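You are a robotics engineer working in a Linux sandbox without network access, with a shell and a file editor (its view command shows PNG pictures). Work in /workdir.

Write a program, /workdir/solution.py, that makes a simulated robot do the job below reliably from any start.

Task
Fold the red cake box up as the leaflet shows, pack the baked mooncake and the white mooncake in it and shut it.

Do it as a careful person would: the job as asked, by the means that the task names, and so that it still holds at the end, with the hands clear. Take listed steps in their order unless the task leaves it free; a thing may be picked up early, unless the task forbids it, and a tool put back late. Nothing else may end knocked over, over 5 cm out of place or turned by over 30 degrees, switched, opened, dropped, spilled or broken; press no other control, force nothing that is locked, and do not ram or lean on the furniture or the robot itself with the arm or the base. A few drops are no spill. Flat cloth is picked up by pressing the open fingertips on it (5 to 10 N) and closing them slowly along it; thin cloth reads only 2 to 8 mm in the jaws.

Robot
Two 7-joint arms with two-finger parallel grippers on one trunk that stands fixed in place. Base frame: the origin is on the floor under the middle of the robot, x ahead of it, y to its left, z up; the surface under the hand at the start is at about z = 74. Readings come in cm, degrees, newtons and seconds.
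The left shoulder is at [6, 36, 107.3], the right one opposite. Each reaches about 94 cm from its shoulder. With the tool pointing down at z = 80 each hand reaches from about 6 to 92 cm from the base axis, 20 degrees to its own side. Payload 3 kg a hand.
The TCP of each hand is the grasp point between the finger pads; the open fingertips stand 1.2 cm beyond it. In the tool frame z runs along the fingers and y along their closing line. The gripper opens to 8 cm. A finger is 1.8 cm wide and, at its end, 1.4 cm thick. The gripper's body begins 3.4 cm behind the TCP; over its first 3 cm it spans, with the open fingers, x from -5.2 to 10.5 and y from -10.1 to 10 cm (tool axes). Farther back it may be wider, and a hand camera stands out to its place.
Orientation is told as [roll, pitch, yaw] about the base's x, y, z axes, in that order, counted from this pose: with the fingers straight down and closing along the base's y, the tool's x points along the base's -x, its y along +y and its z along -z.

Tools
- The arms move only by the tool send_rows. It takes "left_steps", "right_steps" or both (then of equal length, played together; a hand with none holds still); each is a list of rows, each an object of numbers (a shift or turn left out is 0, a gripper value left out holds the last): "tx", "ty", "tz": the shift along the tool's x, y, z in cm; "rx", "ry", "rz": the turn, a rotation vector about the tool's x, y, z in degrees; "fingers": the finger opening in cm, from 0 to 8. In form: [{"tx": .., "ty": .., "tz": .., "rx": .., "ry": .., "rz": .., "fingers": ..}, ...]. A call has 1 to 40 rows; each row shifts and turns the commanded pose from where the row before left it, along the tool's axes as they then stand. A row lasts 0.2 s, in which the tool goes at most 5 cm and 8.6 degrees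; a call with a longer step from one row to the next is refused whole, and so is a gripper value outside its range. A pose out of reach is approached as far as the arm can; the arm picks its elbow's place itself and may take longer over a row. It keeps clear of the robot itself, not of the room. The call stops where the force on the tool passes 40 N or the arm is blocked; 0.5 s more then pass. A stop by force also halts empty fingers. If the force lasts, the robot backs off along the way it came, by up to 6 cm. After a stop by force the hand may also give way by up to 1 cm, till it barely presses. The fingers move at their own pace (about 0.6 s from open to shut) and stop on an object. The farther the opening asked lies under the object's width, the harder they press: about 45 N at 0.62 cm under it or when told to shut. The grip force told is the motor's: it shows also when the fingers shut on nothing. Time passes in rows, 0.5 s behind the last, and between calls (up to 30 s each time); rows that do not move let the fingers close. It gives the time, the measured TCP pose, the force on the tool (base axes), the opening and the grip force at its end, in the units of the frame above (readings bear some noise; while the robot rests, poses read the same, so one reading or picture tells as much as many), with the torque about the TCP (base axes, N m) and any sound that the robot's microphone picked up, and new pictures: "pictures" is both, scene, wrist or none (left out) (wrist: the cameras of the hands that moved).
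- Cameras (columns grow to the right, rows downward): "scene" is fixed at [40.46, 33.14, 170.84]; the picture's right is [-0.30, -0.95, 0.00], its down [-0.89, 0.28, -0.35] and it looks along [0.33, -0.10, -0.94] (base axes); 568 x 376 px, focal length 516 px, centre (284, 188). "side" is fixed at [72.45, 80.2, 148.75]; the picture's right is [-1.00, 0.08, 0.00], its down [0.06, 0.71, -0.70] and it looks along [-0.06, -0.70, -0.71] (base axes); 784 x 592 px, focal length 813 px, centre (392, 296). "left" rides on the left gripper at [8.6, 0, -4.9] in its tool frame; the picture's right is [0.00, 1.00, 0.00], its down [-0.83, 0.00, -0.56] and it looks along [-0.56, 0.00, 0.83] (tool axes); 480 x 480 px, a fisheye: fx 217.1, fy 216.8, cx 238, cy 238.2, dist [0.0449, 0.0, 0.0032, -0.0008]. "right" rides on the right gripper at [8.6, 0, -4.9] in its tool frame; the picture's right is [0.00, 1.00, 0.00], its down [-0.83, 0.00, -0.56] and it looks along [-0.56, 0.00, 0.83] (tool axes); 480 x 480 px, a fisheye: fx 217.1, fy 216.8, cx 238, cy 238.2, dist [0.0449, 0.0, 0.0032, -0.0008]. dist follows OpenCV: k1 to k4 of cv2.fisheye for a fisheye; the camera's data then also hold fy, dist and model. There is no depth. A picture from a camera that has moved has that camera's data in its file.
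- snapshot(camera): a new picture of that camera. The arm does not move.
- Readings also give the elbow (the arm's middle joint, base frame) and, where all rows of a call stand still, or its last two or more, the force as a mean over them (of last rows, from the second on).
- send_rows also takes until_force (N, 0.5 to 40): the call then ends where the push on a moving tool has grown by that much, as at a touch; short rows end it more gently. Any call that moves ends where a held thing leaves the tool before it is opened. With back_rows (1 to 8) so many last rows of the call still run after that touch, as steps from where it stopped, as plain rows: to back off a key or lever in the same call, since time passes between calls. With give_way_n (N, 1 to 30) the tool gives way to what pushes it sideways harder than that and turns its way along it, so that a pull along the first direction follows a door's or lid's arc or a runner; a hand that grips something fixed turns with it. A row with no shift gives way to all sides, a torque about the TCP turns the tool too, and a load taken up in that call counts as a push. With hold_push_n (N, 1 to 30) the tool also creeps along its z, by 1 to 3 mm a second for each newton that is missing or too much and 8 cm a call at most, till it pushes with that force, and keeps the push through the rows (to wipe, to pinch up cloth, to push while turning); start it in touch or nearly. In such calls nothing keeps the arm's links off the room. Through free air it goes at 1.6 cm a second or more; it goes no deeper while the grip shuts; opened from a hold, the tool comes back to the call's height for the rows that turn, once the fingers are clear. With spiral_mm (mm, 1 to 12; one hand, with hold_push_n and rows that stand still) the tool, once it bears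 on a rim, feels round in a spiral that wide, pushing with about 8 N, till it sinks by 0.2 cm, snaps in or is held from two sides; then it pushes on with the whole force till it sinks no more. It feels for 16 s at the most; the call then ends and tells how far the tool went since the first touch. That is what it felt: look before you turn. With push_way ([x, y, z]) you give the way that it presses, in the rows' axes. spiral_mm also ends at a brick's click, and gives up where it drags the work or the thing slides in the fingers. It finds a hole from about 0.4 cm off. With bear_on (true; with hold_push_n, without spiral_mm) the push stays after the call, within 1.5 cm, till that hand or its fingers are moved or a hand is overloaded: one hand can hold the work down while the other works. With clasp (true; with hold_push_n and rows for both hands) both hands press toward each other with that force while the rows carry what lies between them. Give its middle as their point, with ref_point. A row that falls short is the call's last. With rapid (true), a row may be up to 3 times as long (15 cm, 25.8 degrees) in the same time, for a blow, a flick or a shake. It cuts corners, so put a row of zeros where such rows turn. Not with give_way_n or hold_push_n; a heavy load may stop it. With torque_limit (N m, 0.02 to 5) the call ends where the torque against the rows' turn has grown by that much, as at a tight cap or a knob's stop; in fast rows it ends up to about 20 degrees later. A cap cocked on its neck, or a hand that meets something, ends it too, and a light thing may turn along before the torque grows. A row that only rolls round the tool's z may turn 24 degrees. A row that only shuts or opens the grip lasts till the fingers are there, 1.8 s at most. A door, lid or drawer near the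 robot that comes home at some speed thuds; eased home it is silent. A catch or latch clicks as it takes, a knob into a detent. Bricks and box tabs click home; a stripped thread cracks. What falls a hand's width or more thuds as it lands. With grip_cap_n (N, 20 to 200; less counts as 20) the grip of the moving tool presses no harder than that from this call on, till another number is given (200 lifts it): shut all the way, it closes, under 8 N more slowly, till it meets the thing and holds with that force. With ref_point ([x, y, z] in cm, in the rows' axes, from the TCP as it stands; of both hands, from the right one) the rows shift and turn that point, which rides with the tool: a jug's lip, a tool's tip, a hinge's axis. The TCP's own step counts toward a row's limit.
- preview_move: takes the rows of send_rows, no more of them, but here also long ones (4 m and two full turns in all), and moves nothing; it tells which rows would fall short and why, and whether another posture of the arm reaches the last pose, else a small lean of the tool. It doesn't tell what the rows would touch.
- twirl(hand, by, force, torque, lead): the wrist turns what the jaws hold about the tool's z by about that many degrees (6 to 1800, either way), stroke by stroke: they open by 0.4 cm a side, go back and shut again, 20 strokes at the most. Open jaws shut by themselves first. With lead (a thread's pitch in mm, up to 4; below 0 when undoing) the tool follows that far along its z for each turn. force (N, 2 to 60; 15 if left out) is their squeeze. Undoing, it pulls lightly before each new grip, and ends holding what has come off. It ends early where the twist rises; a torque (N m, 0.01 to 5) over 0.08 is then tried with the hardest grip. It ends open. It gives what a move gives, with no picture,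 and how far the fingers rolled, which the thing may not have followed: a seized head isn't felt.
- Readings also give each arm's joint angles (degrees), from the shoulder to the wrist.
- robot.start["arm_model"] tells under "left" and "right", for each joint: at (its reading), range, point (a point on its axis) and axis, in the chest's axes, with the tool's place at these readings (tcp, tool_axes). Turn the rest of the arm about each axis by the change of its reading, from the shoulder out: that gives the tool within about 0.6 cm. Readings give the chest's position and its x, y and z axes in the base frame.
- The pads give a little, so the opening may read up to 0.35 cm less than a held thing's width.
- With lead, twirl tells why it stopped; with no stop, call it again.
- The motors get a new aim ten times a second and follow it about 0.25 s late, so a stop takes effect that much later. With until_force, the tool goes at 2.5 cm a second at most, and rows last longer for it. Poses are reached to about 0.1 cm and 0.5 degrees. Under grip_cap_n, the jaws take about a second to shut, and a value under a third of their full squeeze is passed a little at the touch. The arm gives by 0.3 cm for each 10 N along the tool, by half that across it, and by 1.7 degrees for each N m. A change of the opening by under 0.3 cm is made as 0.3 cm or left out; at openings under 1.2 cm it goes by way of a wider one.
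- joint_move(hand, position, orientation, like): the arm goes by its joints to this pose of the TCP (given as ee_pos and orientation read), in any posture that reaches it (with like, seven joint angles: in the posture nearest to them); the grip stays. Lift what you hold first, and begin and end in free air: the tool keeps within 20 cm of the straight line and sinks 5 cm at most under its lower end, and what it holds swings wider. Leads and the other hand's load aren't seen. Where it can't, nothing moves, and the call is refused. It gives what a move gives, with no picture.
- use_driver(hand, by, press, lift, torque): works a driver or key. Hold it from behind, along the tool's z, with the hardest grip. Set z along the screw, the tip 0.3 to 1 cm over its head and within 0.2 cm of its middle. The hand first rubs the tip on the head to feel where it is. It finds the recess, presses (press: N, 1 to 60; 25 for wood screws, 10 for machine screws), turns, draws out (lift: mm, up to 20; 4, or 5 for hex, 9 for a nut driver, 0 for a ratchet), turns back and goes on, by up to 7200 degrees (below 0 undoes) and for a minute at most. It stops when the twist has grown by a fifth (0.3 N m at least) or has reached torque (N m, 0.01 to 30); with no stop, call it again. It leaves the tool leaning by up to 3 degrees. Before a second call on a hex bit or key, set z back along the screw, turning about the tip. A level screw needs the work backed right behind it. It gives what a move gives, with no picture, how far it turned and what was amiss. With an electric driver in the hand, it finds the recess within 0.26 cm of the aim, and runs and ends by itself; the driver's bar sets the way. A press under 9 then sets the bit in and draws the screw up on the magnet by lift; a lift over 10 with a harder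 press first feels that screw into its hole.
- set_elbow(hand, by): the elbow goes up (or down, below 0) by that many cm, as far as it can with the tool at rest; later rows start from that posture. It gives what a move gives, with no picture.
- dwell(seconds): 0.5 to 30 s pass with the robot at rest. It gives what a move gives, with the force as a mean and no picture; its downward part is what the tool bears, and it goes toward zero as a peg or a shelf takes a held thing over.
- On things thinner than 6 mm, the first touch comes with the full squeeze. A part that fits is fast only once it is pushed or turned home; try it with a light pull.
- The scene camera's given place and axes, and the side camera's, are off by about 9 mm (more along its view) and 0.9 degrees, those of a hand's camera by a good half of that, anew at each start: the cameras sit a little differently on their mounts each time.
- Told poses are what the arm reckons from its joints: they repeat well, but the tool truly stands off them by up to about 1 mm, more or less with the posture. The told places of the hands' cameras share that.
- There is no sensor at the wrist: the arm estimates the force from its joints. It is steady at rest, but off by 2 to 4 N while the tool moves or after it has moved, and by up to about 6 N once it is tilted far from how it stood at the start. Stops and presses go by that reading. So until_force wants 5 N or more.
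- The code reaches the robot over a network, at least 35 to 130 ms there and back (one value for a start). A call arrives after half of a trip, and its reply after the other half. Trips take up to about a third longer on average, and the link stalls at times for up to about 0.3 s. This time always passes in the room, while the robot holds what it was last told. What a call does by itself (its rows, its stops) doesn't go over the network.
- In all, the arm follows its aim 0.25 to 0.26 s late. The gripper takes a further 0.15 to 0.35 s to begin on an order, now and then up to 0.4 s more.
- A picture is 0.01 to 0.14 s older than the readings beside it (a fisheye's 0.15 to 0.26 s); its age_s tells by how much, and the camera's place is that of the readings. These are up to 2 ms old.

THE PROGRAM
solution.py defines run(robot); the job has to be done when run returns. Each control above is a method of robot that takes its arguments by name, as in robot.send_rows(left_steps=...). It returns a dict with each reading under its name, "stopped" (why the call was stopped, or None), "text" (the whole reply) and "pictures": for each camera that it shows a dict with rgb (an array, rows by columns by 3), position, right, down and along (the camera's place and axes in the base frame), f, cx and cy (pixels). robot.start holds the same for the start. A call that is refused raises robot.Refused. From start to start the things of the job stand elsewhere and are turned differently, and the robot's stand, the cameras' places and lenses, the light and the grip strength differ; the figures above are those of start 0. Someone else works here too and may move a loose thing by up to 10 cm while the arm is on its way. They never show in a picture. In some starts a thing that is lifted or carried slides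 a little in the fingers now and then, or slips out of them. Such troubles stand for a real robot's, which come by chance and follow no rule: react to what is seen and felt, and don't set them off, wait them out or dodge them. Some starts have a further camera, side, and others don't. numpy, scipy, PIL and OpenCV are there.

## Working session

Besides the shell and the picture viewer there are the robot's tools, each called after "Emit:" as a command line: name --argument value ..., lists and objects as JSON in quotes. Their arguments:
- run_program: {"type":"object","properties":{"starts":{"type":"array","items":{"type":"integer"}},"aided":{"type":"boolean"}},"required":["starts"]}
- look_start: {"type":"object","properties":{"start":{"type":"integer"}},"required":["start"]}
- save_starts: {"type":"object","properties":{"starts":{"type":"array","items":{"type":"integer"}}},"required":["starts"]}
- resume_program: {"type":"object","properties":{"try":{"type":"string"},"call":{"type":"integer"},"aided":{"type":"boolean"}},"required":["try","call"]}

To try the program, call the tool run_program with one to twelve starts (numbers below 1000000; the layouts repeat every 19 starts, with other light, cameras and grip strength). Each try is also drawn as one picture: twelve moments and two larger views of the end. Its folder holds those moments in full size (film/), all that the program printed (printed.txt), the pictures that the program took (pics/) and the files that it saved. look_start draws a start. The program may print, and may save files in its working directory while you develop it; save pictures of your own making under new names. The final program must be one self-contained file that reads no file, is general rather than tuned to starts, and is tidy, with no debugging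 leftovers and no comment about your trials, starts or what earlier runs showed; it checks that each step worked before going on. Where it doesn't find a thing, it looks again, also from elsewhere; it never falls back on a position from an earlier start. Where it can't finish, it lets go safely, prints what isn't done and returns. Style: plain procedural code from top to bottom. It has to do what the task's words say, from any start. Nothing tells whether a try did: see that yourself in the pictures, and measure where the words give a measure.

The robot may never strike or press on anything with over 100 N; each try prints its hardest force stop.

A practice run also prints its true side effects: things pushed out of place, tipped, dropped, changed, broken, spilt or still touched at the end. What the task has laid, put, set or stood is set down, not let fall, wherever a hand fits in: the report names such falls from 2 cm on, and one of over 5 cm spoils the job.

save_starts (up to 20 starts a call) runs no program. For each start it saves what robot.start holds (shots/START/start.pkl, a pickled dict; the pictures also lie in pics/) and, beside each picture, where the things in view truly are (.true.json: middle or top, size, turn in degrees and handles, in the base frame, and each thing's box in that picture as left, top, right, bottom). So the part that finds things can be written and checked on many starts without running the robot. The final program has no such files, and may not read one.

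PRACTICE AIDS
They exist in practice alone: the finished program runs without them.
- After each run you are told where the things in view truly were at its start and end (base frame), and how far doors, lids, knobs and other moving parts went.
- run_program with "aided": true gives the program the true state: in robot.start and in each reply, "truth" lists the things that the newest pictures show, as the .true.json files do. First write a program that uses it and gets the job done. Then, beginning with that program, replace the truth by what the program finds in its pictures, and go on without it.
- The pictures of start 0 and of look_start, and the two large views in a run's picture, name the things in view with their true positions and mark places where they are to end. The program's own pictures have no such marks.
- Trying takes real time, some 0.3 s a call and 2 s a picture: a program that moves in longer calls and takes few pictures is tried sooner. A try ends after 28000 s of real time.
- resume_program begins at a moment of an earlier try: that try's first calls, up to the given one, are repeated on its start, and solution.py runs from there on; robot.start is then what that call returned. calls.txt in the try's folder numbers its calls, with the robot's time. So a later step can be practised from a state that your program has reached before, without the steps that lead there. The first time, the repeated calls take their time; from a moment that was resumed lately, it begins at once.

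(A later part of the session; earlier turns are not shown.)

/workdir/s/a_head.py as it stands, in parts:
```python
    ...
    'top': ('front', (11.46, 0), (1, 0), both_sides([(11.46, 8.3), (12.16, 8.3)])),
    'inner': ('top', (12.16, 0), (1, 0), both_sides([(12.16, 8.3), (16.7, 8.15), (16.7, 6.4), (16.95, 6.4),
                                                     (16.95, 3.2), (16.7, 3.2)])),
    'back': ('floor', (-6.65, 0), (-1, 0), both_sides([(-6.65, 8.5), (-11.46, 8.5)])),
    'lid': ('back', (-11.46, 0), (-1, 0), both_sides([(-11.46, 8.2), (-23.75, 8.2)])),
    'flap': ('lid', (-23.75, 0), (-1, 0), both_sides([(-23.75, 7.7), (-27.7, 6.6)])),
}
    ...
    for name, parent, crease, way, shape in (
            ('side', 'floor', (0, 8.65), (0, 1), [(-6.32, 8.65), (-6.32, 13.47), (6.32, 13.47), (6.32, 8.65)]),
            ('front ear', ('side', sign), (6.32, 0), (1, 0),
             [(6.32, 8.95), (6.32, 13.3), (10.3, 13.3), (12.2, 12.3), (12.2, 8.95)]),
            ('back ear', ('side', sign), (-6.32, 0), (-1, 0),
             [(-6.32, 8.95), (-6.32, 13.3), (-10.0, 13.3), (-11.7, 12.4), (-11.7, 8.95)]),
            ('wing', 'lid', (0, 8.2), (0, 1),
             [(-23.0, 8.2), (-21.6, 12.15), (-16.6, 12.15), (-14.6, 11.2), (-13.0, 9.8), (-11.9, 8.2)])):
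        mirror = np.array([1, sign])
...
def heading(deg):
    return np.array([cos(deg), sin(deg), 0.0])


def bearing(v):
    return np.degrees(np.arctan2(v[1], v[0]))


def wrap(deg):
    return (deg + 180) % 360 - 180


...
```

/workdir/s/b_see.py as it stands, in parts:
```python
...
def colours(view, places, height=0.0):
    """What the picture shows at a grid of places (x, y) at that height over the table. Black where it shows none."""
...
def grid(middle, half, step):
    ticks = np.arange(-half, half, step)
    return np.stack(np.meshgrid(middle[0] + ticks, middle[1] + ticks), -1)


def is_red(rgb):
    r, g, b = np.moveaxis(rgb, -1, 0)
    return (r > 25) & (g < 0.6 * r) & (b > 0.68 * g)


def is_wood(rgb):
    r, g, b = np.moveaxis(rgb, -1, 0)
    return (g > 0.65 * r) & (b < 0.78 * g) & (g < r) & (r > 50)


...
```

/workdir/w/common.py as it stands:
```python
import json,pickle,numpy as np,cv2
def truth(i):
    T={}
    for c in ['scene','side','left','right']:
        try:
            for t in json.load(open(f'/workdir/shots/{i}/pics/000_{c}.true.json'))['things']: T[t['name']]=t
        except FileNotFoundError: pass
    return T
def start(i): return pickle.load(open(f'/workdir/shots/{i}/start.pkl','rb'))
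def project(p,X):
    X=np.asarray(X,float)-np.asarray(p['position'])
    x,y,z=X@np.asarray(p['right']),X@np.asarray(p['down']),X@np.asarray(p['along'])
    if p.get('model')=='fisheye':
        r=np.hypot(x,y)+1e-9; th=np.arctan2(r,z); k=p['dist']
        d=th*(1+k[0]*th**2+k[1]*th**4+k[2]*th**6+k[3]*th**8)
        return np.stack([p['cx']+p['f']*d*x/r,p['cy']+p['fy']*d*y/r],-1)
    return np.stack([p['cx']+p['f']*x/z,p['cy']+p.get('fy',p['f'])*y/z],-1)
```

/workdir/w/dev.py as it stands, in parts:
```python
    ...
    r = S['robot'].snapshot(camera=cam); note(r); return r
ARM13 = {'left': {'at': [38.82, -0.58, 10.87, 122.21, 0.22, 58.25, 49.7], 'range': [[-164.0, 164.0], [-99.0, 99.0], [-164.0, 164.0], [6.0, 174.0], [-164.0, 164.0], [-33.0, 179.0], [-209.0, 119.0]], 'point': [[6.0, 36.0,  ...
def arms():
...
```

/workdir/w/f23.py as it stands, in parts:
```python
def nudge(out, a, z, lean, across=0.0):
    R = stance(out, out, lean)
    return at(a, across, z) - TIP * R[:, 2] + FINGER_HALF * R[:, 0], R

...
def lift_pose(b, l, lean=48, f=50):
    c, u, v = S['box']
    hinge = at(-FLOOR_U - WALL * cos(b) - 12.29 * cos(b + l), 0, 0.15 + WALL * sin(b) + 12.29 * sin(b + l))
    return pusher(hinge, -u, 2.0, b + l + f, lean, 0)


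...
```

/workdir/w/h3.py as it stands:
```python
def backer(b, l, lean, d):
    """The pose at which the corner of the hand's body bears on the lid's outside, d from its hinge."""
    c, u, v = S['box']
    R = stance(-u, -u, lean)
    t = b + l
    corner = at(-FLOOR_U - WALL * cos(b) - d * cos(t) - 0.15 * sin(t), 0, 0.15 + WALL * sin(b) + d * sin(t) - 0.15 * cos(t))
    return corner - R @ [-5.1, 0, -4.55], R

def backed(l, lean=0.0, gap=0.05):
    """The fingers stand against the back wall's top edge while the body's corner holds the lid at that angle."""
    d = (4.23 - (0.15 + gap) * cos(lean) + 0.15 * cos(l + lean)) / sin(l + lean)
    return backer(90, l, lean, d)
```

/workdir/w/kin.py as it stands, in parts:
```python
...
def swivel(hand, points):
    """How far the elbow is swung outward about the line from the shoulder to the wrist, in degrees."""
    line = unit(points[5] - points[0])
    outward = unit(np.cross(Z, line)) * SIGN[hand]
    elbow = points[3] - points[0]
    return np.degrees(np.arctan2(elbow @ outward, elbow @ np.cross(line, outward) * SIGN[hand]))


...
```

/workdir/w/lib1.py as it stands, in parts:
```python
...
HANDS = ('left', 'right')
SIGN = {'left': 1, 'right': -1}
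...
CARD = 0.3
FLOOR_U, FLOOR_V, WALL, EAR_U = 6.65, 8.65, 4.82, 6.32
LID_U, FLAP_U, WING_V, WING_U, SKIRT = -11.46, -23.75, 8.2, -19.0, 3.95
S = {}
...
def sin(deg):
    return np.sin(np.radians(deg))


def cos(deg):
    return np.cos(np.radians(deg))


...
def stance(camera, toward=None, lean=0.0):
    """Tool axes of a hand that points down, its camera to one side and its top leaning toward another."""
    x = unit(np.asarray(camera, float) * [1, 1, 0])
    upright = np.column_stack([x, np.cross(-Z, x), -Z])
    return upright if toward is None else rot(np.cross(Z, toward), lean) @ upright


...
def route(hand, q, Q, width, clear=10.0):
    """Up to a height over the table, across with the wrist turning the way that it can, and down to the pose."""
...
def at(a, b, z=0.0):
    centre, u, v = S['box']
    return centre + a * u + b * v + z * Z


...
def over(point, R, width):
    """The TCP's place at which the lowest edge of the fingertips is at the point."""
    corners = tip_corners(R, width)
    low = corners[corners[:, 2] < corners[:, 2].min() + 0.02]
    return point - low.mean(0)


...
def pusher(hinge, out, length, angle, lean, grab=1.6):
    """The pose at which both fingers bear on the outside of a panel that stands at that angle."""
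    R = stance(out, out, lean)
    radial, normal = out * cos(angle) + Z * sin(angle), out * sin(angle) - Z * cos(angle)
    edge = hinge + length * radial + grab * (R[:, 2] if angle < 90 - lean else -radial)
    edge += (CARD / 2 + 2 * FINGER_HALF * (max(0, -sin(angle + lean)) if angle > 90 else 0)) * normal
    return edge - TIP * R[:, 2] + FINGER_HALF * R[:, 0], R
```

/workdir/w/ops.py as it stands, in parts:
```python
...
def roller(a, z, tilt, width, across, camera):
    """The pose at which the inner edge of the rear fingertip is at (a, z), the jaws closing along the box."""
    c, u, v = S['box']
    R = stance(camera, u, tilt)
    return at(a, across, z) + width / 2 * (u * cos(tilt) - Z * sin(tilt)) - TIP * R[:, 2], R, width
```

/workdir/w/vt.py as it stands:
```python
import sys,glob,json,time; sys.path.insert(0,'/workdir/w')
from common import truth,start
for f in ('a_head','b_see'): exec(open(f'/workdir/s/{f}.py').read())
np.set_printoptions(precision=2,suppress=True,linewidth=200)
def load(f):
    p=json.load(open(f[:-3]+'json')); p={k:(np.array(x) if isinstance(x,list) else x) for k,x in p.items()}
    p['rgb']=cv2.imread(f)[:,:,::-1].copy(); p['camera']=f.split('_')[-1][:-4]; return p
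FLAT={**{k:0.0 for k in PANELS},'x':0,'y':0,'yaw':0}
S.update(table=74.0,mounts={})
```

View /workdir/w/all.png

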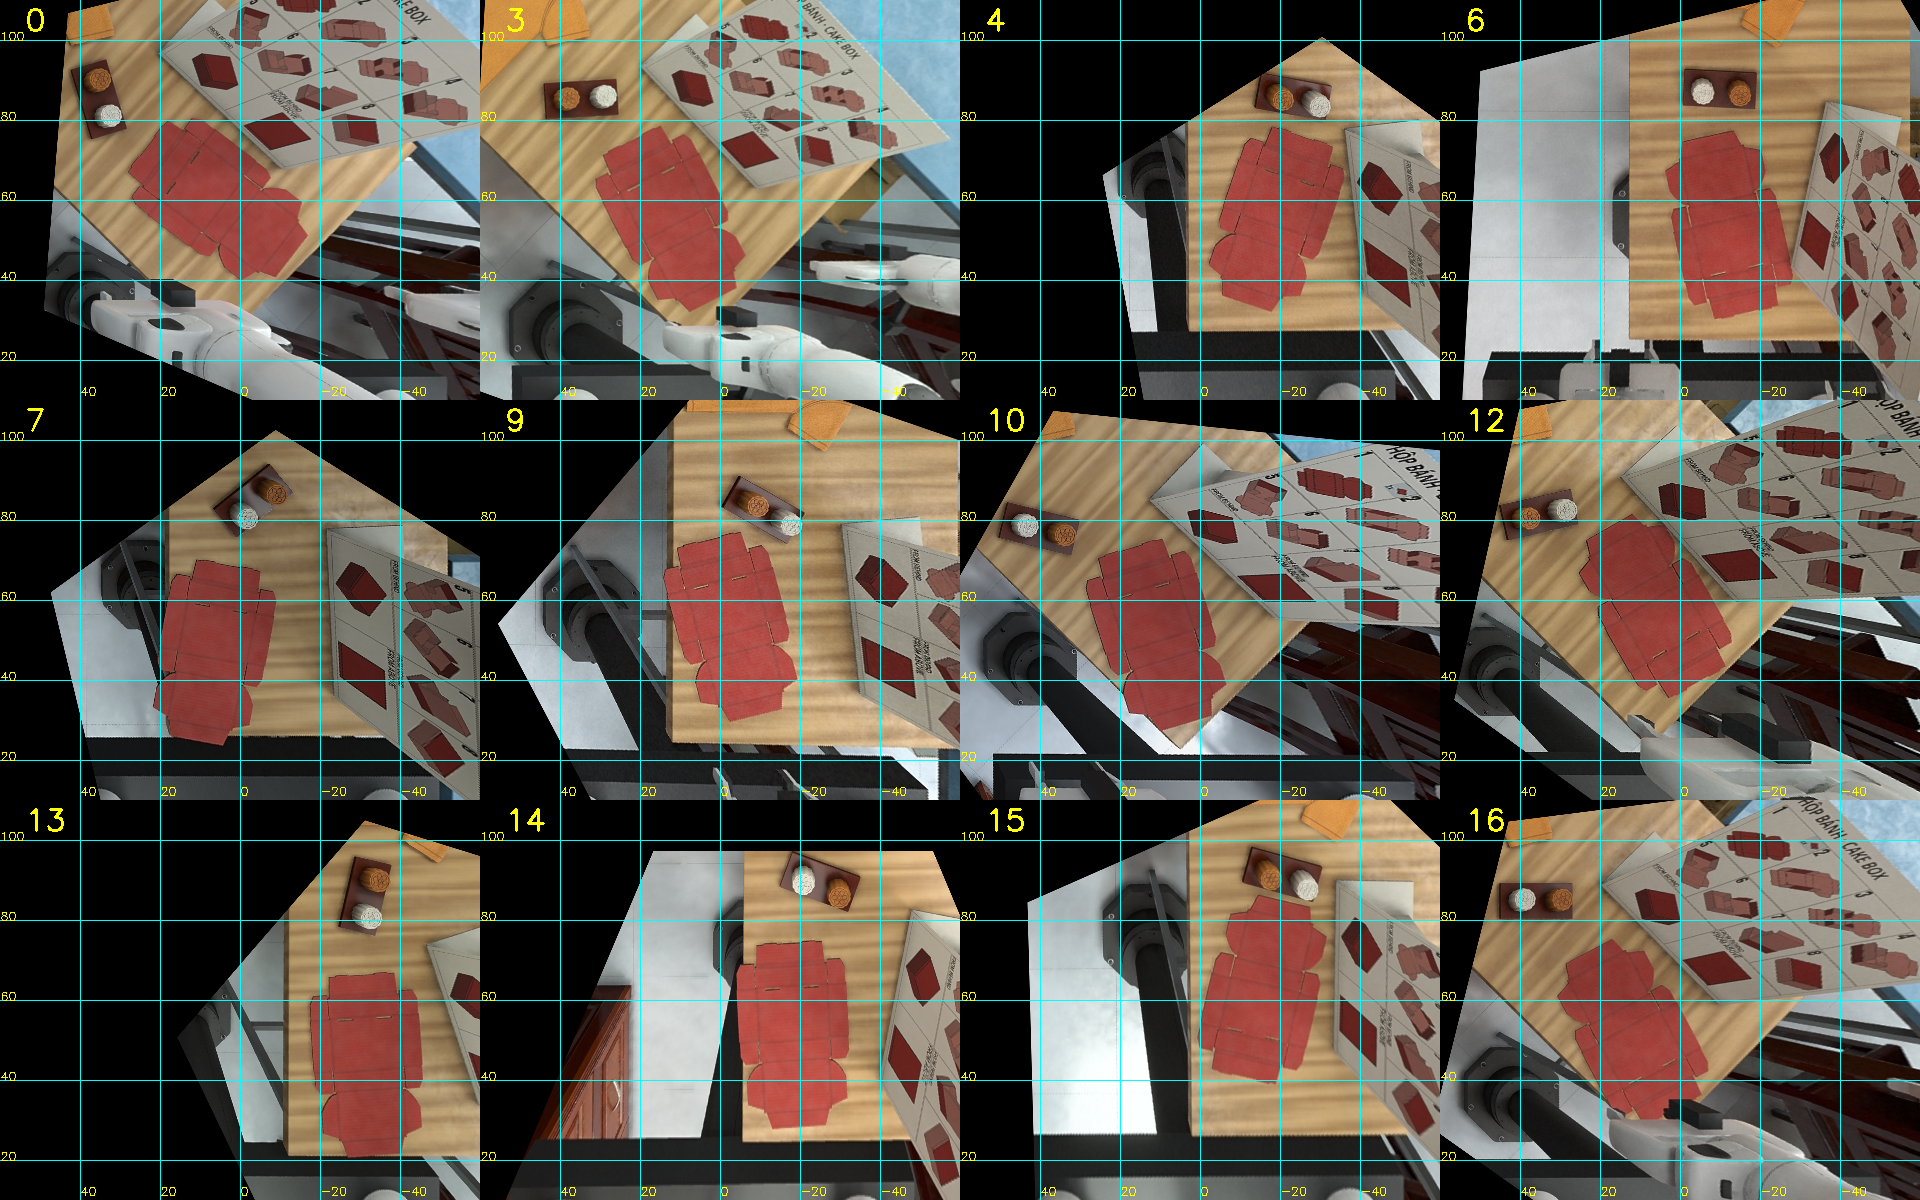

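```bash
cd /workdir
python - <<'E'
import re
p='s/a_head.py'; t=open(p).read()
t=t.replace("(16.7, 6.4), (16.95, 6.4),\n                                                     (16.95, 3.2)","(16.7, 6.4), (17.0, 6.4),\n                                                     (17.0, 3.2)")
t=t.replace("(-27.7, 6.6)","(-27.73, 6.6)").replace("(-6.32, 13.47), (6.32, 13.47)","(-6.32, 13.44), (6.32, 13.44)")
t=t.replace("(6.32, 13.3), (10.3, 13.3), (12.2, 12.3), (12.2, 8.95)","(6.32, 13.25), (10.3, 13.25), (12.28, 12.3), (12.28, 8.95)")
t=t.replace("(-6.32, 13.3), (-10.0, 13.3), (-11.7, 12.4), (-11.7, 8.95)","(-6.32, 13.25), (-10.0, 13.25), (-11.83, 12.4), (-11.83, 8.95)")
t=t.replace("(-23.0, 8.2), (-21.6, 12.15), (-16.6, 12.15)","(-23.15, 8.2), (-21.6, 12.16), (-16.6, 12.16)")
open(p,'w').write(t)
E
grep -n "17.0\|13.44\|23.15" s/a_head.py; ls runs/042_start0/pics; cat runs/042_start0/pics/000_scene.json; python -c "
import sys; sys.path.insert(0,'w')
from common import *
for k,v in truth(0).items(): print(k,v)
" | cut -c1-330
```

```text
34:    'inner': ('top', (12.16, 0), (1, 0), both_sides([(12.16, 8.3), (16.7, 8.15), (16.7, 6.4), (17.0, 6.4),
35:                                                     (17.0, 3.2), (16.7, 3.2)])),
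42:            ('side', 'floor', (0, 8.65), (0, 1), [(-6.32, 8.65), (-6.32, 13.44), (6.32, 13.44), (6.32, 8.65)]),
48:             [(-23.15, 8.2), (-21.6, 12.16), (-16.6, 12.16), (-14.6, 11.2), (-13.0, 9.8), (-11.9, 8.2)])):
000_left.json
000_left.png
000_right.json
000_right.png
000_scene.json
000_scene.png
000_side.json
000_side.png
005_left.json
005_left.png
007_left.json
007_left.png
010_left.json
010_left.png
014_right.json
014_right.png
017_right.json
017_right.png
019_right.json
019_right.png
022_scene.json
022_scene.png
{"position": [40.46, 33.14, 170.84], "right": [-0.2994, -0.9541, 0.0], "down": [-0.8945, 0.2807, -0.348], "along": [0.3321, -0.1042, -0.9375], "f": 516.5, "cx": 284.0, "cy": 188.0, "age_s": 0.083}red cake box {'name': 'red cake box', 'centre': [63.1, 10.4, 74.1], 'size': [17.3, 13.3, 0.3], 'yaw': 142.0, 'tilt': 0, 'foot_top_z': [74.0, 74.3], 'box': [261, 199, 376, 302]}
baked mooncake {'name': 'baked mooncake', 'centre': [89.4, 37.1, 76.1], 'size': [5.4, 5.4, 2.6], 'yaw': 36.0, 'tilt': 0, 'foot_top_z': [74.8, 77.4], 'box': [373, 322, 396, 342]}
red cake box inside {'name': 'red cake box inside', 'top': [63.0, 10.3, 74.3], 'size': [14.6, 9.6], 'yaw': 142.0}
white mooncake {'name': 'white mooncake', 'centre': [80.7, 34.6, 76.1], 'size': [5.4, 5.4, 2.6], 'yaw': 36.0, 'tilt': 0, 'foot_top_z': [74.8, 77.4], 'box': [379, 303, 404, 326]}
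red cake box lid {'name': 'red cake box lid', 'centre': [52.3, -3.5, 74.1], 'moves': 'turns', 'axis': [-0.79, 0.61, 0.0], 'pivot': [56.1, 1.4, 74.1], 'now': -0.0, 'shut_open': [90.0, 0.0], 'box': [176, 128, 315, 257]}
red cake box lid flap {'name': 'red cake box lid flap', 'centre': [47.3, -9.9, 74.1], 'handles': [[46.6, -10.9, 74.1]], 'moves': 'turns', 'axis': [-0.79, 0.61, 0.0], 'pivot': [48.5, -8.3, 74.1], 'now': 0.0, 'shut_open': [90.0, 0.0], 'box': [159, 117, 243, 216]}
red cake box right lid wing {'name': 'red cake box right lid wing', 'centre': [44.2, 2.4, 74.1], 'handles': [[42.4, 2.4, 74.1]], 'moves': 'turns', 'axis': [0.61, 0.79, 0.0], 'pivot': [45.8, 1.5, 74.1], 'now': 0.0, 'shut_open': [90.0, 0.0], 'box': [250, 111, 317, 182]}
red cake box back wall {'name': 'red cake box back wall', 'centre': [57.6, 3.2, 74.1], 'moves': 'turns', 'axis': [-0.79, 0.61, 0.0], 'pivot': [59.0, 5.1, 74.1], 'now': -0.0, 'shut_open': [90.0, 0.0], 'box': [239, 180, 336, 273]}
red cake box left lid wing {'name': 'red cake box left lid wing', 'centre': [60.0, -9.9, 74.1], 'handles': [[60.4, -11.6, 74.1]], 'moves': 'turns', 'axis': [-0.61, -0.79, 0.0], 'pivot': [58.8, -8.6, 74.1], 'now': 0.0, 'shut_open': [90.0, 0.0], 'box': [176, 220, 238, 260]}
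red cake box right back ear {'name': 'red cake box right back ear', 'centre': [48.9, 10.1, 74.1], 'handles': [[48.0, 8.2, 74.1]], 'moves': 'turns', 'axis': [-0.79, 0.61, 0.0], 'pivot': [50.5, 12.3, 74.1], 'now': 0.0, 'shut_open': [90.0, 0.0], 'box': [315, 160, 361, 204]}
red cake box left back ear {'name': 'red cake box left back ear', 'centre': [66.3, -3.5, 74.1], 'handles': [[64.3, -4.5, 74.1]], 'moves': 'turns', 'axis': [-0.79, 0.61, 0.0], 'pivot': [68.0, -1.4, 74.1], 'now': 0.0, 'shut_open': [90.0, 0.0], 'box': [224, 259, 261, 287]}
red cake box right side {'name': 'red cake box right side', 'centre': [54.4, 17.2, 74.1], 'moves': 'turns', 'axis': [0.61, 0.79, 0.0], 'pivot': [56.3, 15.7, 74.1], 'now': 0.0, 'shut_open': [90.0, 0.0], 'box': [337, 179, 395, 245]}
red cake box left side {'name': 'red cake box left side', 'centre': [71.9, 3.6, 74.1], 'moves': 'turns', 'axis': [-0.61, -0.79, 0.0], 'pivot': [70.0, 5.1, 74.1], 'now': 0.0, 'shut_open': [90.0, 0.0], 'box': [245, 272, 308, 312]}
red cake box right front ear {'name': 'red cake box right front ear', 'centre': [60.1, 24.5, 74.1], 'handles': [[61.8, 26.0, 74.1]], 'moves': 'turns', 'axis': [0.79, -0.61, 0.0], 'pivot': [58.3, 22.2, 74.1], 'now': -0.0, 'shut_open': [90.0, 0.0], 'box': [377, 228, 403, 260]}
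red cake box front wall {'name': 'red cake box front wall', 'centre': [68.7, 17.6, 74.1], 'moves': 'turns', 'axis': [0.79, -0.61, 0.0], 'pivot': [67.2, 15.6, 74.1], 'now': -0.0, 'shut_open': [90.0, 0.0], 'box': [309, 246, 387, 309]}
red cake box wall top {'name': 'red cake box wall top', 'centre': [70.4, 19.7, 74.1], 'moves': 'turns', 'axis': [0.79, -0.61, 0.0], 'pivot': [70.2, 19.4, 74.1], 'now': -0.0, 'shut_open': [90.0, 0.0], 'box': [324, 259, 386, 308]}
```

```bash
cd /workdir; cat > w/t5.py <<'E'
exec(open('/workdir/w/vt.py').read())
import pickle
cal=pickle.load(open('/workdir/w/cal.pkl','rb'))
rows=[]
for i in (0,1,5,8):
    s,S['mounts']=cal[i]
    fs=sorted(f for f in glob.glob(f'/workdir/runs/042_start{i}/pics/*.png') if '000_' not in f)
    ims=[]
    for f in [fs[k] for k in (0,1,3,4,6)]:
        V=load(f); G=grid((60,5),45,0.25); c=colours(V,G)
        im=np.uint8(c)[:,:,::-1].copy(); w=np.uint8(is_wood(c))
        cs,_=cv2.findContours(cv2.morphologyEx(w,cv2.MORPH_OPEN,np.ones((3,3))),cv2.RETR_LIST,cv2.CHAIN_APPROX_NONE); cv2.drawContours(im,cs,-1,(0,255,0),1)
        ims.append(np.ascontiguousarray(im.transpose(1,0,2)[::-1,::-1]))
    rows.append(np.hstack(ims))
cv2.imwrite('w/v.png',np.vstack(rows))
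E
python w/t5.py
```

```text
(no output)
```

View /workdir/w/v.png

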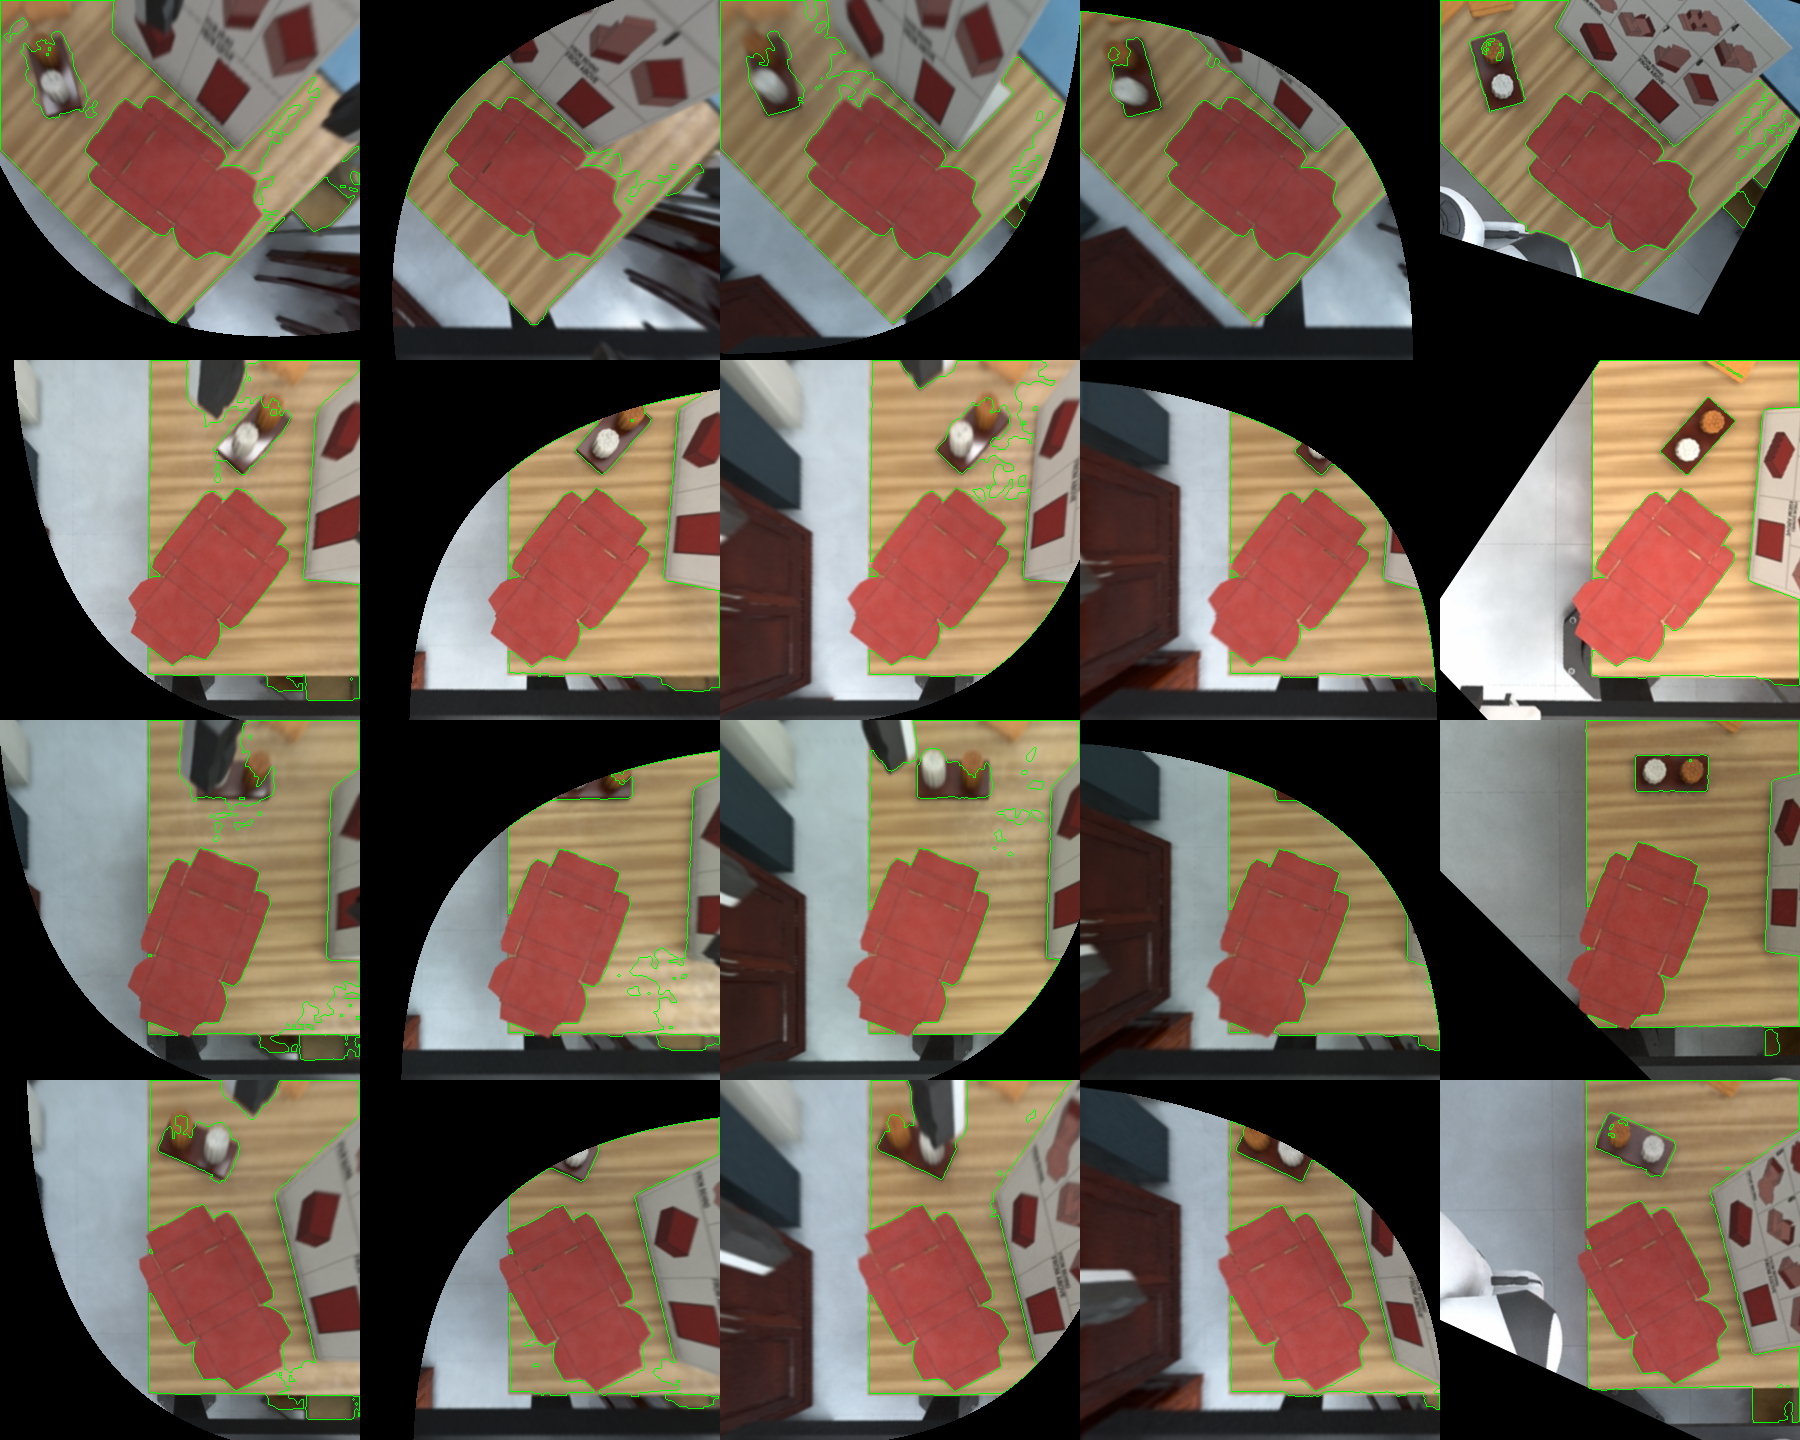

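```bash
cd /workdir; cat > s/c_find.py <<'E'


def table_edge(views, first, last):
    """The longest straight edge of the table that faces between these bearings: its outward normal and offset."""
    points, outs = [], []
    for view in views:
        places = grid(view['position'], 60, 0.25)
        rgb = colours(view, places)
        wood = cv2.GaussianBlur(np.float32(is_wood(rgb)), (0, 0), 2.5)
        hidden = cv2.dilate(np.uint8((rgb.sum(-1) == 0) | (is_red(rgb) & (rgb[..., 0] > 90))), np.ones((7, 7)))
        border = (np.abs(wood - 0.5) < 0.1) & (hidden == 0)
        slope = np.stack(np.gradient(wood)[::-1], -1)[border]
        points.append(places[border])
        outs.append(np.degrees(np.arctan2(-slope[:, 1], -slope[:, 0])))
    points, outs = np.vstack(points), np.concatenate(outs)
    best = np.zeros((0, 2)), first
    for facing in np.arange(first, last, 0.5):
        alike = points[np.abs(wrap(outs - facing)) < 15]
        offsets = alike @ heading(facing)[:2]
        counts, ticks = np.histogram(offsets, np.arange(-150, 150, 0.25))
        peak = ticks[np.argmax(np.convolve(counts, [1, 1, 1, 1], 'same'))]
        best = max(best, (alike[np.abs(offsets - peak) < 0.6], facing), key=lambda pair: len(pair[0]))
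    if len(best[0]) < 80:
        return None
    normal = np.append(np.linalg.svd(best[0] - best[0].mean(0), full_matrices=False)[2][1], 0)
    normal *= np.sign(normal @ heading(best[1]))
    return normal, np.median(best[0] @ normal[:2])


def looks_like(cake, rgb):
    r, g, b = np.moveaxis(rgb, -1, 0)
    if cake == 'white':
        return (b > 0.76 * r) & (g > 0.85 * r) & (b < 1.12 * r) & (r > 70)
    return (g > 0.38 * r) & (g < 0.69 * r) & (b < 0.62 * g) & (r > 40)


def spot_cake(view, cake, middle, half, foot=BOARD):
    """How clearly a round patch of that cake's colour and size stands out near the middle, and where."""
    places = grid(middle, half + 5, 0.2)
    rgb = colours(view, places, foot + CAKE_HEIGHT / 2)
    patch = np.float32(looks_like(cake, rgb))
    radius = np.linalg.norm(grid((0, 0), 4.7, 0.2) + 0.1, axis=-1)
    disc, ring = np.float32(radius < CAKE_RADIUS - 0.2), np.float32((radius > CAKE_RADIUS + 0.7) & (radius < 4.6))
    score = cv2.filter2D(patch, -1, disc / disc.sum() - ring / ring.sum())
    score[(places @ S['out'][:2] > S['edge']) | (np.linalg.norm(places - middle[:2], axis=-1) > half)] = 0
    centre = places[np.unravel_index(np.argmax(score), score.shape)]
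    for _ in range(3):
        near = (patch > 0) & (np.linalg.norm(places - centre, axis=-1) < CAKE_RADIUS + 0.8)
        centre = places[near].mean(0) if near.any() else centre
    return score.max(), np.array([*centre, S['table'] + foot + CAKE_HEIGHT / 2])
E
sed -i "s/('a_head','b_see')/('a_head','b_see','c_find')/" w/vt.py
cat > w/t6.py <<'E'
exec(open('/workdir/w/vt.py').read())
import pickle
cal=pickle.load(open('/workdir/w/cal.pkl','rb'))
geo={}
for i in range(19):
    T=truth(i); b=T['red cake box']
    if i in cal:
        s,S['mounts']=cal[i]
        fs=sorted(f for f in glob.glob(f'/workdir/runs/042_start{i}/pics/*.png') if '000_' not in f)
        V=[load(f) for f in fs]; sc=V[-1]; V=V[:-1]
    else:
        S['mounts']={}; sc=load(f'/workdir/shots/{i}/pics/000_scene.png'); V=[sc,load(f'/workdir/shots/{i}/pics/000_right.png'),load(f'/workdir/shots/{i}/pics/000_left.png')]
    t=time.time(); n,d=table_edge(V,60,160); r=table_edge(V,bearing(n)+80,bearing(n)+100); t=time.time()-t
    S['out'],S['edge']=n,d
    e=np.cross(n,Z); O=n*d+(-e*r[1] if r else 0)
    if r: O=np.linalg.solve([n[:2],r[0][:2]],[d,r[1]])
    o=''
    for c in ('baked','white'):
        q,p=spot_cake(sc,c,np.array([70,5]),50); m=np.array(T[c+' mooncake']['centre']); o+=' %s %.2f %s s%.0f d%.0f'%(c[0],q,(p-m)[:2].round(1),(m[:2]-O[:2])@e[:2],d-m@n)
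    c=np.array(b['centre'])
    print(i,'n%.1f near %s O'%(bearing(n),r and '%.1f'%(bearing(r[0])%360)),O[:2].round(1),'box s%.0f d%.0f y%.0f'%((c[:2]-O[:2])@e[:2],d-c@n,wrap(b['yaw']-90-bearing(e))),o,'%.1fs'%t)
    geo[i]=dict(n=n,O=np.array([*O[:2],74]),T=T)
pickle.dump(geo,open('w/geo.pkl','wb'))
E
python w/t6.py
```

```text
0 n134.6 near 226.1 O [23.6  6.2] box s31 d25 y7  b 0.97 [ 1.3 -0.5] s69 d24 w 1.00 [ 1.7 -0.4] s61 d20 0.5s
1 n89.6 near 179.6 O [26.3 12.8] box s29 d18 y-38  b 0.89 [-0.1 -1.4] s63 d28 w 1.00 [-0.1 -1.4] s56 d22 0.5s
2 n90.2 near 178.9 O [26.8 17.5] box s36 d20 y-28  b 0.85 [ 1.3 -0.1] s62 d9 w 1.00 [ 1.1 -0.3] s61 d18 0.5s
3 n134.8 near 224.2 O [23.9  6.6] box s31 d20 y-18  b 0.89 [ 2.  -0.2] s66 d20 w 1.00 [ 2.1 -0.3] s60 d27 0.5s
4 n90.5 near 181.8 O [25.8  2.4] box s34 d23 y-20  b 0.97 [-0.4  0.1] s61 d22 w 0.83 [-0.2  0.2] s59 d31 0.5s
5 n89.7 near 179.4 O [26.5 12.9] box s27 d14 y-21  b 0.98 [1.9 0.2] s63 d25 w 1.00 [2.2 0.2] s63 d16 0.5s
6 n89.8 near 179.0 O [26.6 12.9] box s23 d25 y-168  b 0.70 [2.5 0.6] s62 d27 w 1.00 [2.6 0.8] s62 d18 0.5s
7 n89.3 near 180.7 O [25.8 18.3] box s27 d12 y-9  b 0.96 [-2.1 -1.3] s63 d24 w 1.00 [-1.9 -1.2] s57 d17 0.5s
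8 n90.0 near 180.1 O [26.6 12.5] box s28 d14 y28  b 0.98 [0.7 0.7] s62 d8 w 0.96 [1.2 0.8] s59 d16 0.5s
9 n90.0 near 179.4 O [26.4 12.6] box s34 d13 y15  b 0.90 [0.5 0.3] s60 d17 w 1.00 [0.5 0.1] s56 d25 0.5s
10 n134.5 near 224.1 O [22.2  8.1] box s29 d20 y-27  b 0.92 [-1.7  0. ] s59 d18 w 1.00 [-1.5  0. ] s66 d13 0.2s
11 n90.1 near 180.8 O [27.8 12.5] box s28 d19 y17  b 0.91 [0.5 0.6] s54 d7 w 0.74 [1.1 0.8] s56 d16 0.3s
12 n135.3 near 224.3 O [22.3  5.2] box s21 d24 y165  b 1.00 [-0.7 -2.1] s65 d17 w 1.00 [-0.3 -1.9] s60 d25 0.2s
13 n90.3 near 180.4 O [ 21.1 -11.8] box s28 d20 y4  b 0.99 [0.1 0.5] s69 d20 w 1.00 [0.3 0.3] s60 d18 0.3s
14 n89.6 near 179.0 O [25.9 -6.6] box s32 d12 y3  b 0.91 [-0.1 -0.5] s63 d23 w 1.00 [ 0.1 -0.5] s66 d15 0.2s
15 n90.1 near 180.4 O [25.2  3.4] box s32 d17 y167  b 0.95 [-0.2  0.4] s67 d19 w 1.00 [-0.2  0.2] s65 d28 0.2s
16 n135.8 near 225.6 O [23.4  6.1] box s20 d15 y162  b 0.95 [-3.   0.1] s61 d26 w 1.00 [-2.5  0. ] s68 d20 0.3s
17 n89.7 near 179.9 O [26.  12.7] box s34 d15 y-12  b 0.90 [ 0.8 -0.9] s61 d37 w 1.00 [ 0.9 -1.1] s63 d28 0.2s
18 n89.1 near 180.3 O [26.2 13.2] box s34 d13 y-22  b 0.97 [-0.7 -1.4] s63 d21 w 0.90 [-0.3 -1.6] s61 d12 0.3s
```

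```bash
cd /workdir; cat > w/k1.py <<'E'
import sys,pickle; sys.path.insert(0,'/workdir/w')
for f in ('lib1','kin','ops','dev','h2','h3'): exec(open(f'/workdir/w/{f}.py').read())
S.update(table=74.,arms=ARM13,chest=np.array([0,0,107.3]))
def rod(k,a):
    K=np.array([[0,-k[2],k[1]],[k[2],0,-k[0]],[-k[1],k[0],0]]); return np.eye(3)+np.sin(a)*K+(1-np.cos(a))*K@K
M={h:{k:np.array(v) for k,v in ARM13[h].items()} for h in HANDS}
def chain(hand,j):
    m=M[hand]; R,t,P,A=np.eye(3),S['chest'],[],[]
    for p,a,q in zip(m['point'],m['axis'],np.radians(j-m['at'])):
        P.append(R@p+t); A.append(R@a); R=R@rod(a,q); t=P[-1]-R@p
    return np.array(P),np.array(A),R@m['tcp']+t,R@m['tool_axes'].T
def track(hand,j,p,R,sw=0.,n=25):
    lim=M[hand]['range']+[2,-2]
    for i in range(n):
        P,A,q,Q=chain(hand,j)
        J=np.vstack([np.cross(A,q-P).T,20*A.T]); e=np.r_[p-q,20*Rot.from_matrix(R@Q.T).as_rotvec()]
        free=np.ones(7)
        for k in range(3):
            Jf=J*free; Pi=Jf.T@np.linalg.inv(Jf@Jf.T+0.3*np.eye(6)); d=Pi@e
            nv=np.linalg.svd(J)[2][-1]
            s0=swivel(hand,P); g=(swivel(hand,chain(hand,j+nv)[0])-s0)
            if free.all() and abs(g)>0.02: d=d+np.radians(np.clip((sw-s0)/g,-4,4))*nv
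            d=np.degrees(d); d*=min(1,12/np.abs(d).max())
            bad=((j+d<lim[:,0])|(j+d>lim[:,1]))&(free>0)
            if not bad.any(): break
            free[bad]=0
        j=np.clip(j+d,*lim.T)
    P,A,q,Q=chain(hand,j)
    return j,np.linalg.norm(p-q)+np.degrees(Rot.from_matrix(R@Q.T).magnitude())/3,P
def solve(hand,p,R):
    sh=np.array([6,36*SIGN[hand],0]); az=np.degrees(np.arctan2(*(p-sh)[1::-1]))
    j=np.array([-az*SIGN[hand],10,0,110,0,60,-45.])
    P,A,q,Q=chain(hand,j); S['aim']={hand:(q,Q)}
    for w in route(hand,p,R,0,20):
        p0,R0=chain(hand,j)[2:]
        sp=Rot.from_matrix(R0.T@w[1]).as_rotvec()
        for t in (.33,.66,1): j,miss,P=track(hand,j,p0+(w[0]-p0)*t,R0@Rot.from_rotvec(sp*t).as_matrix(),n=3)
    return track(hand,j,p,R,n=12)
def segd(a,b,c,d):
    t=np.linspace(0,1,9)[:,None]; return np.linalg.norm((a+(b-a)*t)[:,None]-(c+(d-c)*t)[None],axis=-1).min()
def report(tag,L,Rr):
    o='%-10s'%tag; PP={}
    for h,pose in (('left',L),('right',Rr)):
        if pose is None: o+=' '*58; continue
        j,miss,P=solve(h,*pose[:2]); PP[h]=[P[3],P[5],P[6],pose[0]-10*pose[1][:,2]]
        o+=' %s%s j%-36s sw%4.0f r%3.0f'%(h[0],'!%.1f'%miss if miss>0.3 else '    ',np.round(j).astype(int),swivel(h,P),np.linalg.norm(P[5]-P[0]))
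    if len(PP)==2: o+=' gap %.0f'%min(segd(*PP['left'][a:a+2],*PP['right'][b:b+2]) for a in range(3) for b in range(3))
    print(o)
def setbox(O,n,s,d,udir):
    e=np.cross(n,Z); u=np.array([cos(udir),sin(udir),0]); S['box']=(O+s*e-d*n,u,np.cross(Z,u)); return S['box']
def holdp(pt,R,w): return over(pt+CARD*Z,R,w),R
if __name__=='__main__':
    O=np.array([23.5,6.3,74]); n=np.array([-.7071,.7071,0]); e=np.cross(n,Z)
    for s in (30,36):
        print('s',s); c,u,v=setbox(O,n,s,9.2,45)
        report('R 0',pusher(at(-3.5,-8.65,.15),v,22.12,-2,35,1.8),holdp(at(-14.7,-10.3),stance(-v,-v,15),8))
        report('R 52',pusher(at(-3.5,-8.65,.15),v,22.12,52,35,1.8),None)
        report('wing 0',pusher(at(-19,8.2,.15),v,3.95,-2,35),holdp(at(-18,-4.5),stance(-v,-v,8),5))
        report('A 0',pusher(at(0,8.65,.15),v,WALL,0,35),holdp(at(0,-5.5),stance(-v,-v,8),8))
        report('A 165',pusher(at(0,8.65,.15),v,WALL,165,20),pusher(at(0,-8.65,.15),-v,WALL,20,18))
        c,u,v=setbox(O,n,s,8,135)
        report('front',roller(19.5,-2.7,40,3,3,v),(at(-3.8,-8.65,3),stance(-u,-u,20)))
        report('front',roller(4.5,6,40,3,3,v),(at(-3.8,-8.65,3),stance(-u,-u,20)))
        c,u,v=setbox(O,n,s,24.2,-45)
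        report('flap',pusher(at(FLAP_U,0,.15),-u,SKIRT,-2,35),holdp(at(-13.8,0),stance(u,u,20),7))
        c,u,v=setbox(O,n,s,8,-45)
        report('lift',lift_pose(-2,0),holdp(at(6.3,0,4.8),stance(u,u,45),8))
        report('backer',backer(28,0,52,6),holdp(at(7.3,0,4.4),stance(u,u,30),8))
        report('tuck',backed(63,-3),nudge(u,10.5,11.3,55))
E
python w/k1.py
```

```text
s 30
R 0        l     j[   9   25    0  154  143   34 -179] sw  -0 r 33 r     j[  42   37    0  117   30   31 -120] sw   0 r 51 gap 33
R 52       l     j[  25   -6    0  156  108   12 -125] sw   0 r 31                                                          
wing 0     l!4.3 j[ 104   26  -51  163  162   37 -147] sw -21 r 27 r     j[  50   33    0  125   22   22 -105] sw   0 r 47 gap 22
A 0        l     j[   4   24    0  152  135   32 -175] sw  -0 r 34 r     j[ 47  56   0  79  11  45 -97]        sw   0 r 65 gap 25
A 165      l     j[  21   24    0  141  115    9 -138] sw   0 r 39 r     j[  37   59    0   75   23   51 -113] sw   0 r 66 gap 25
front      l     j[-159  -29  155  164  133   56  -90] sw -14 r 27 r!1.4 j[ 43  90  13  16   7  74 -94]        sw-167 r 72 gap 36
front      l     j[ 15  12   0 153 138  28 -75]        sw  -0 r 33 r!1.4 j[ 43  90  13  16   7  74 -94]        sw-167 r 72 gap 22
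flap       l     j[   5   25    0  151  135   31 -174] sw  -0 r 34 r     j[  48   57    0   78   28   47 -107] sw   0 r 65 gap 23
lift       l     j[ -32   19    0  166  107   49 -187] sw  -0 r 26 r     j[  38   57    0   73   50   67 -125] sw   0 r 66 gap 48
backer     l     j[ -12   29    0  157  127   55 -186] sw   0 r 31 r     j[  41   54    0   78   37   57 -117] sw  -0 r 65 gap 37
tuck       l     j[ 12  18   0 153  -8  12 -25]        sw  -0 r 33 r     j[  31   58    0   67   54   80 -127] sw  -0 r 68 gap 28
s 36
R 0        l     j[   1   27    0  148  131   32 -173] sw   0 r 36 r     j[  42   44    0  103   26   37 -115] sw   0 r 57 gap 33
R 52       l     j[  16   -2    0  153   95   16 -120] sw   0 r 33                                                          
wing 0     l     j[  29   22   -2  160  162   37 -179] sw  -1 r 29 r     j[  49   40    0  112   17   28 -101] sw   0 r 53 gap 23
A 0        l     j[  -2   26    0  146  123   30 -168] sw   0 r 37 r     j[ 46  71   0  51   9  58 -94]        sw  -0 r 70 gap 26
A 165      l     j[  14   26    0  138   99   10 -128] sw   0 r 41 r     j[  37   78    0   39   20   66 -106] sw  -0 r 71 gap 27
front      l     j[-17  28   0 155 121  41 -94]        sw  -0 r 32 r!8.1 j[ 43  85  11  20   8  74 -92]        sw-169 r 72 gap 35
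front      l     j[  8  15   0 148 125  28 -69]        sw  -0 r 36 r!8.1 j[ 43  85  11  20   8  74 -92]        sw-169 r 72 gap 21
flap       l     j[  -1   27    0  145  124   30 -168] sw  -0 r 38 r     j[  47   73    0   49   23   60 -100] sw   0 r 71 gap 23
lift       l     j[ -34   21    0  158  100   48 -179] sw   0 r 30 r     j[  38   76    0   40   46   77 -114] sw   0 r 71 gap 48
backer     l     j[ -17   30    0  150  118   52 -180] sw  -0 r 35 r     j[  41   70    0   49   33   68 -109] sw   0 r 71 gap 37
tuck       l     j[  5  21   0 146  -8  15 -32]        sw  -0 r 37 r!1.0 j[  27   86   19   20   33   90 -108] sw-161 r 72 gap 27
```

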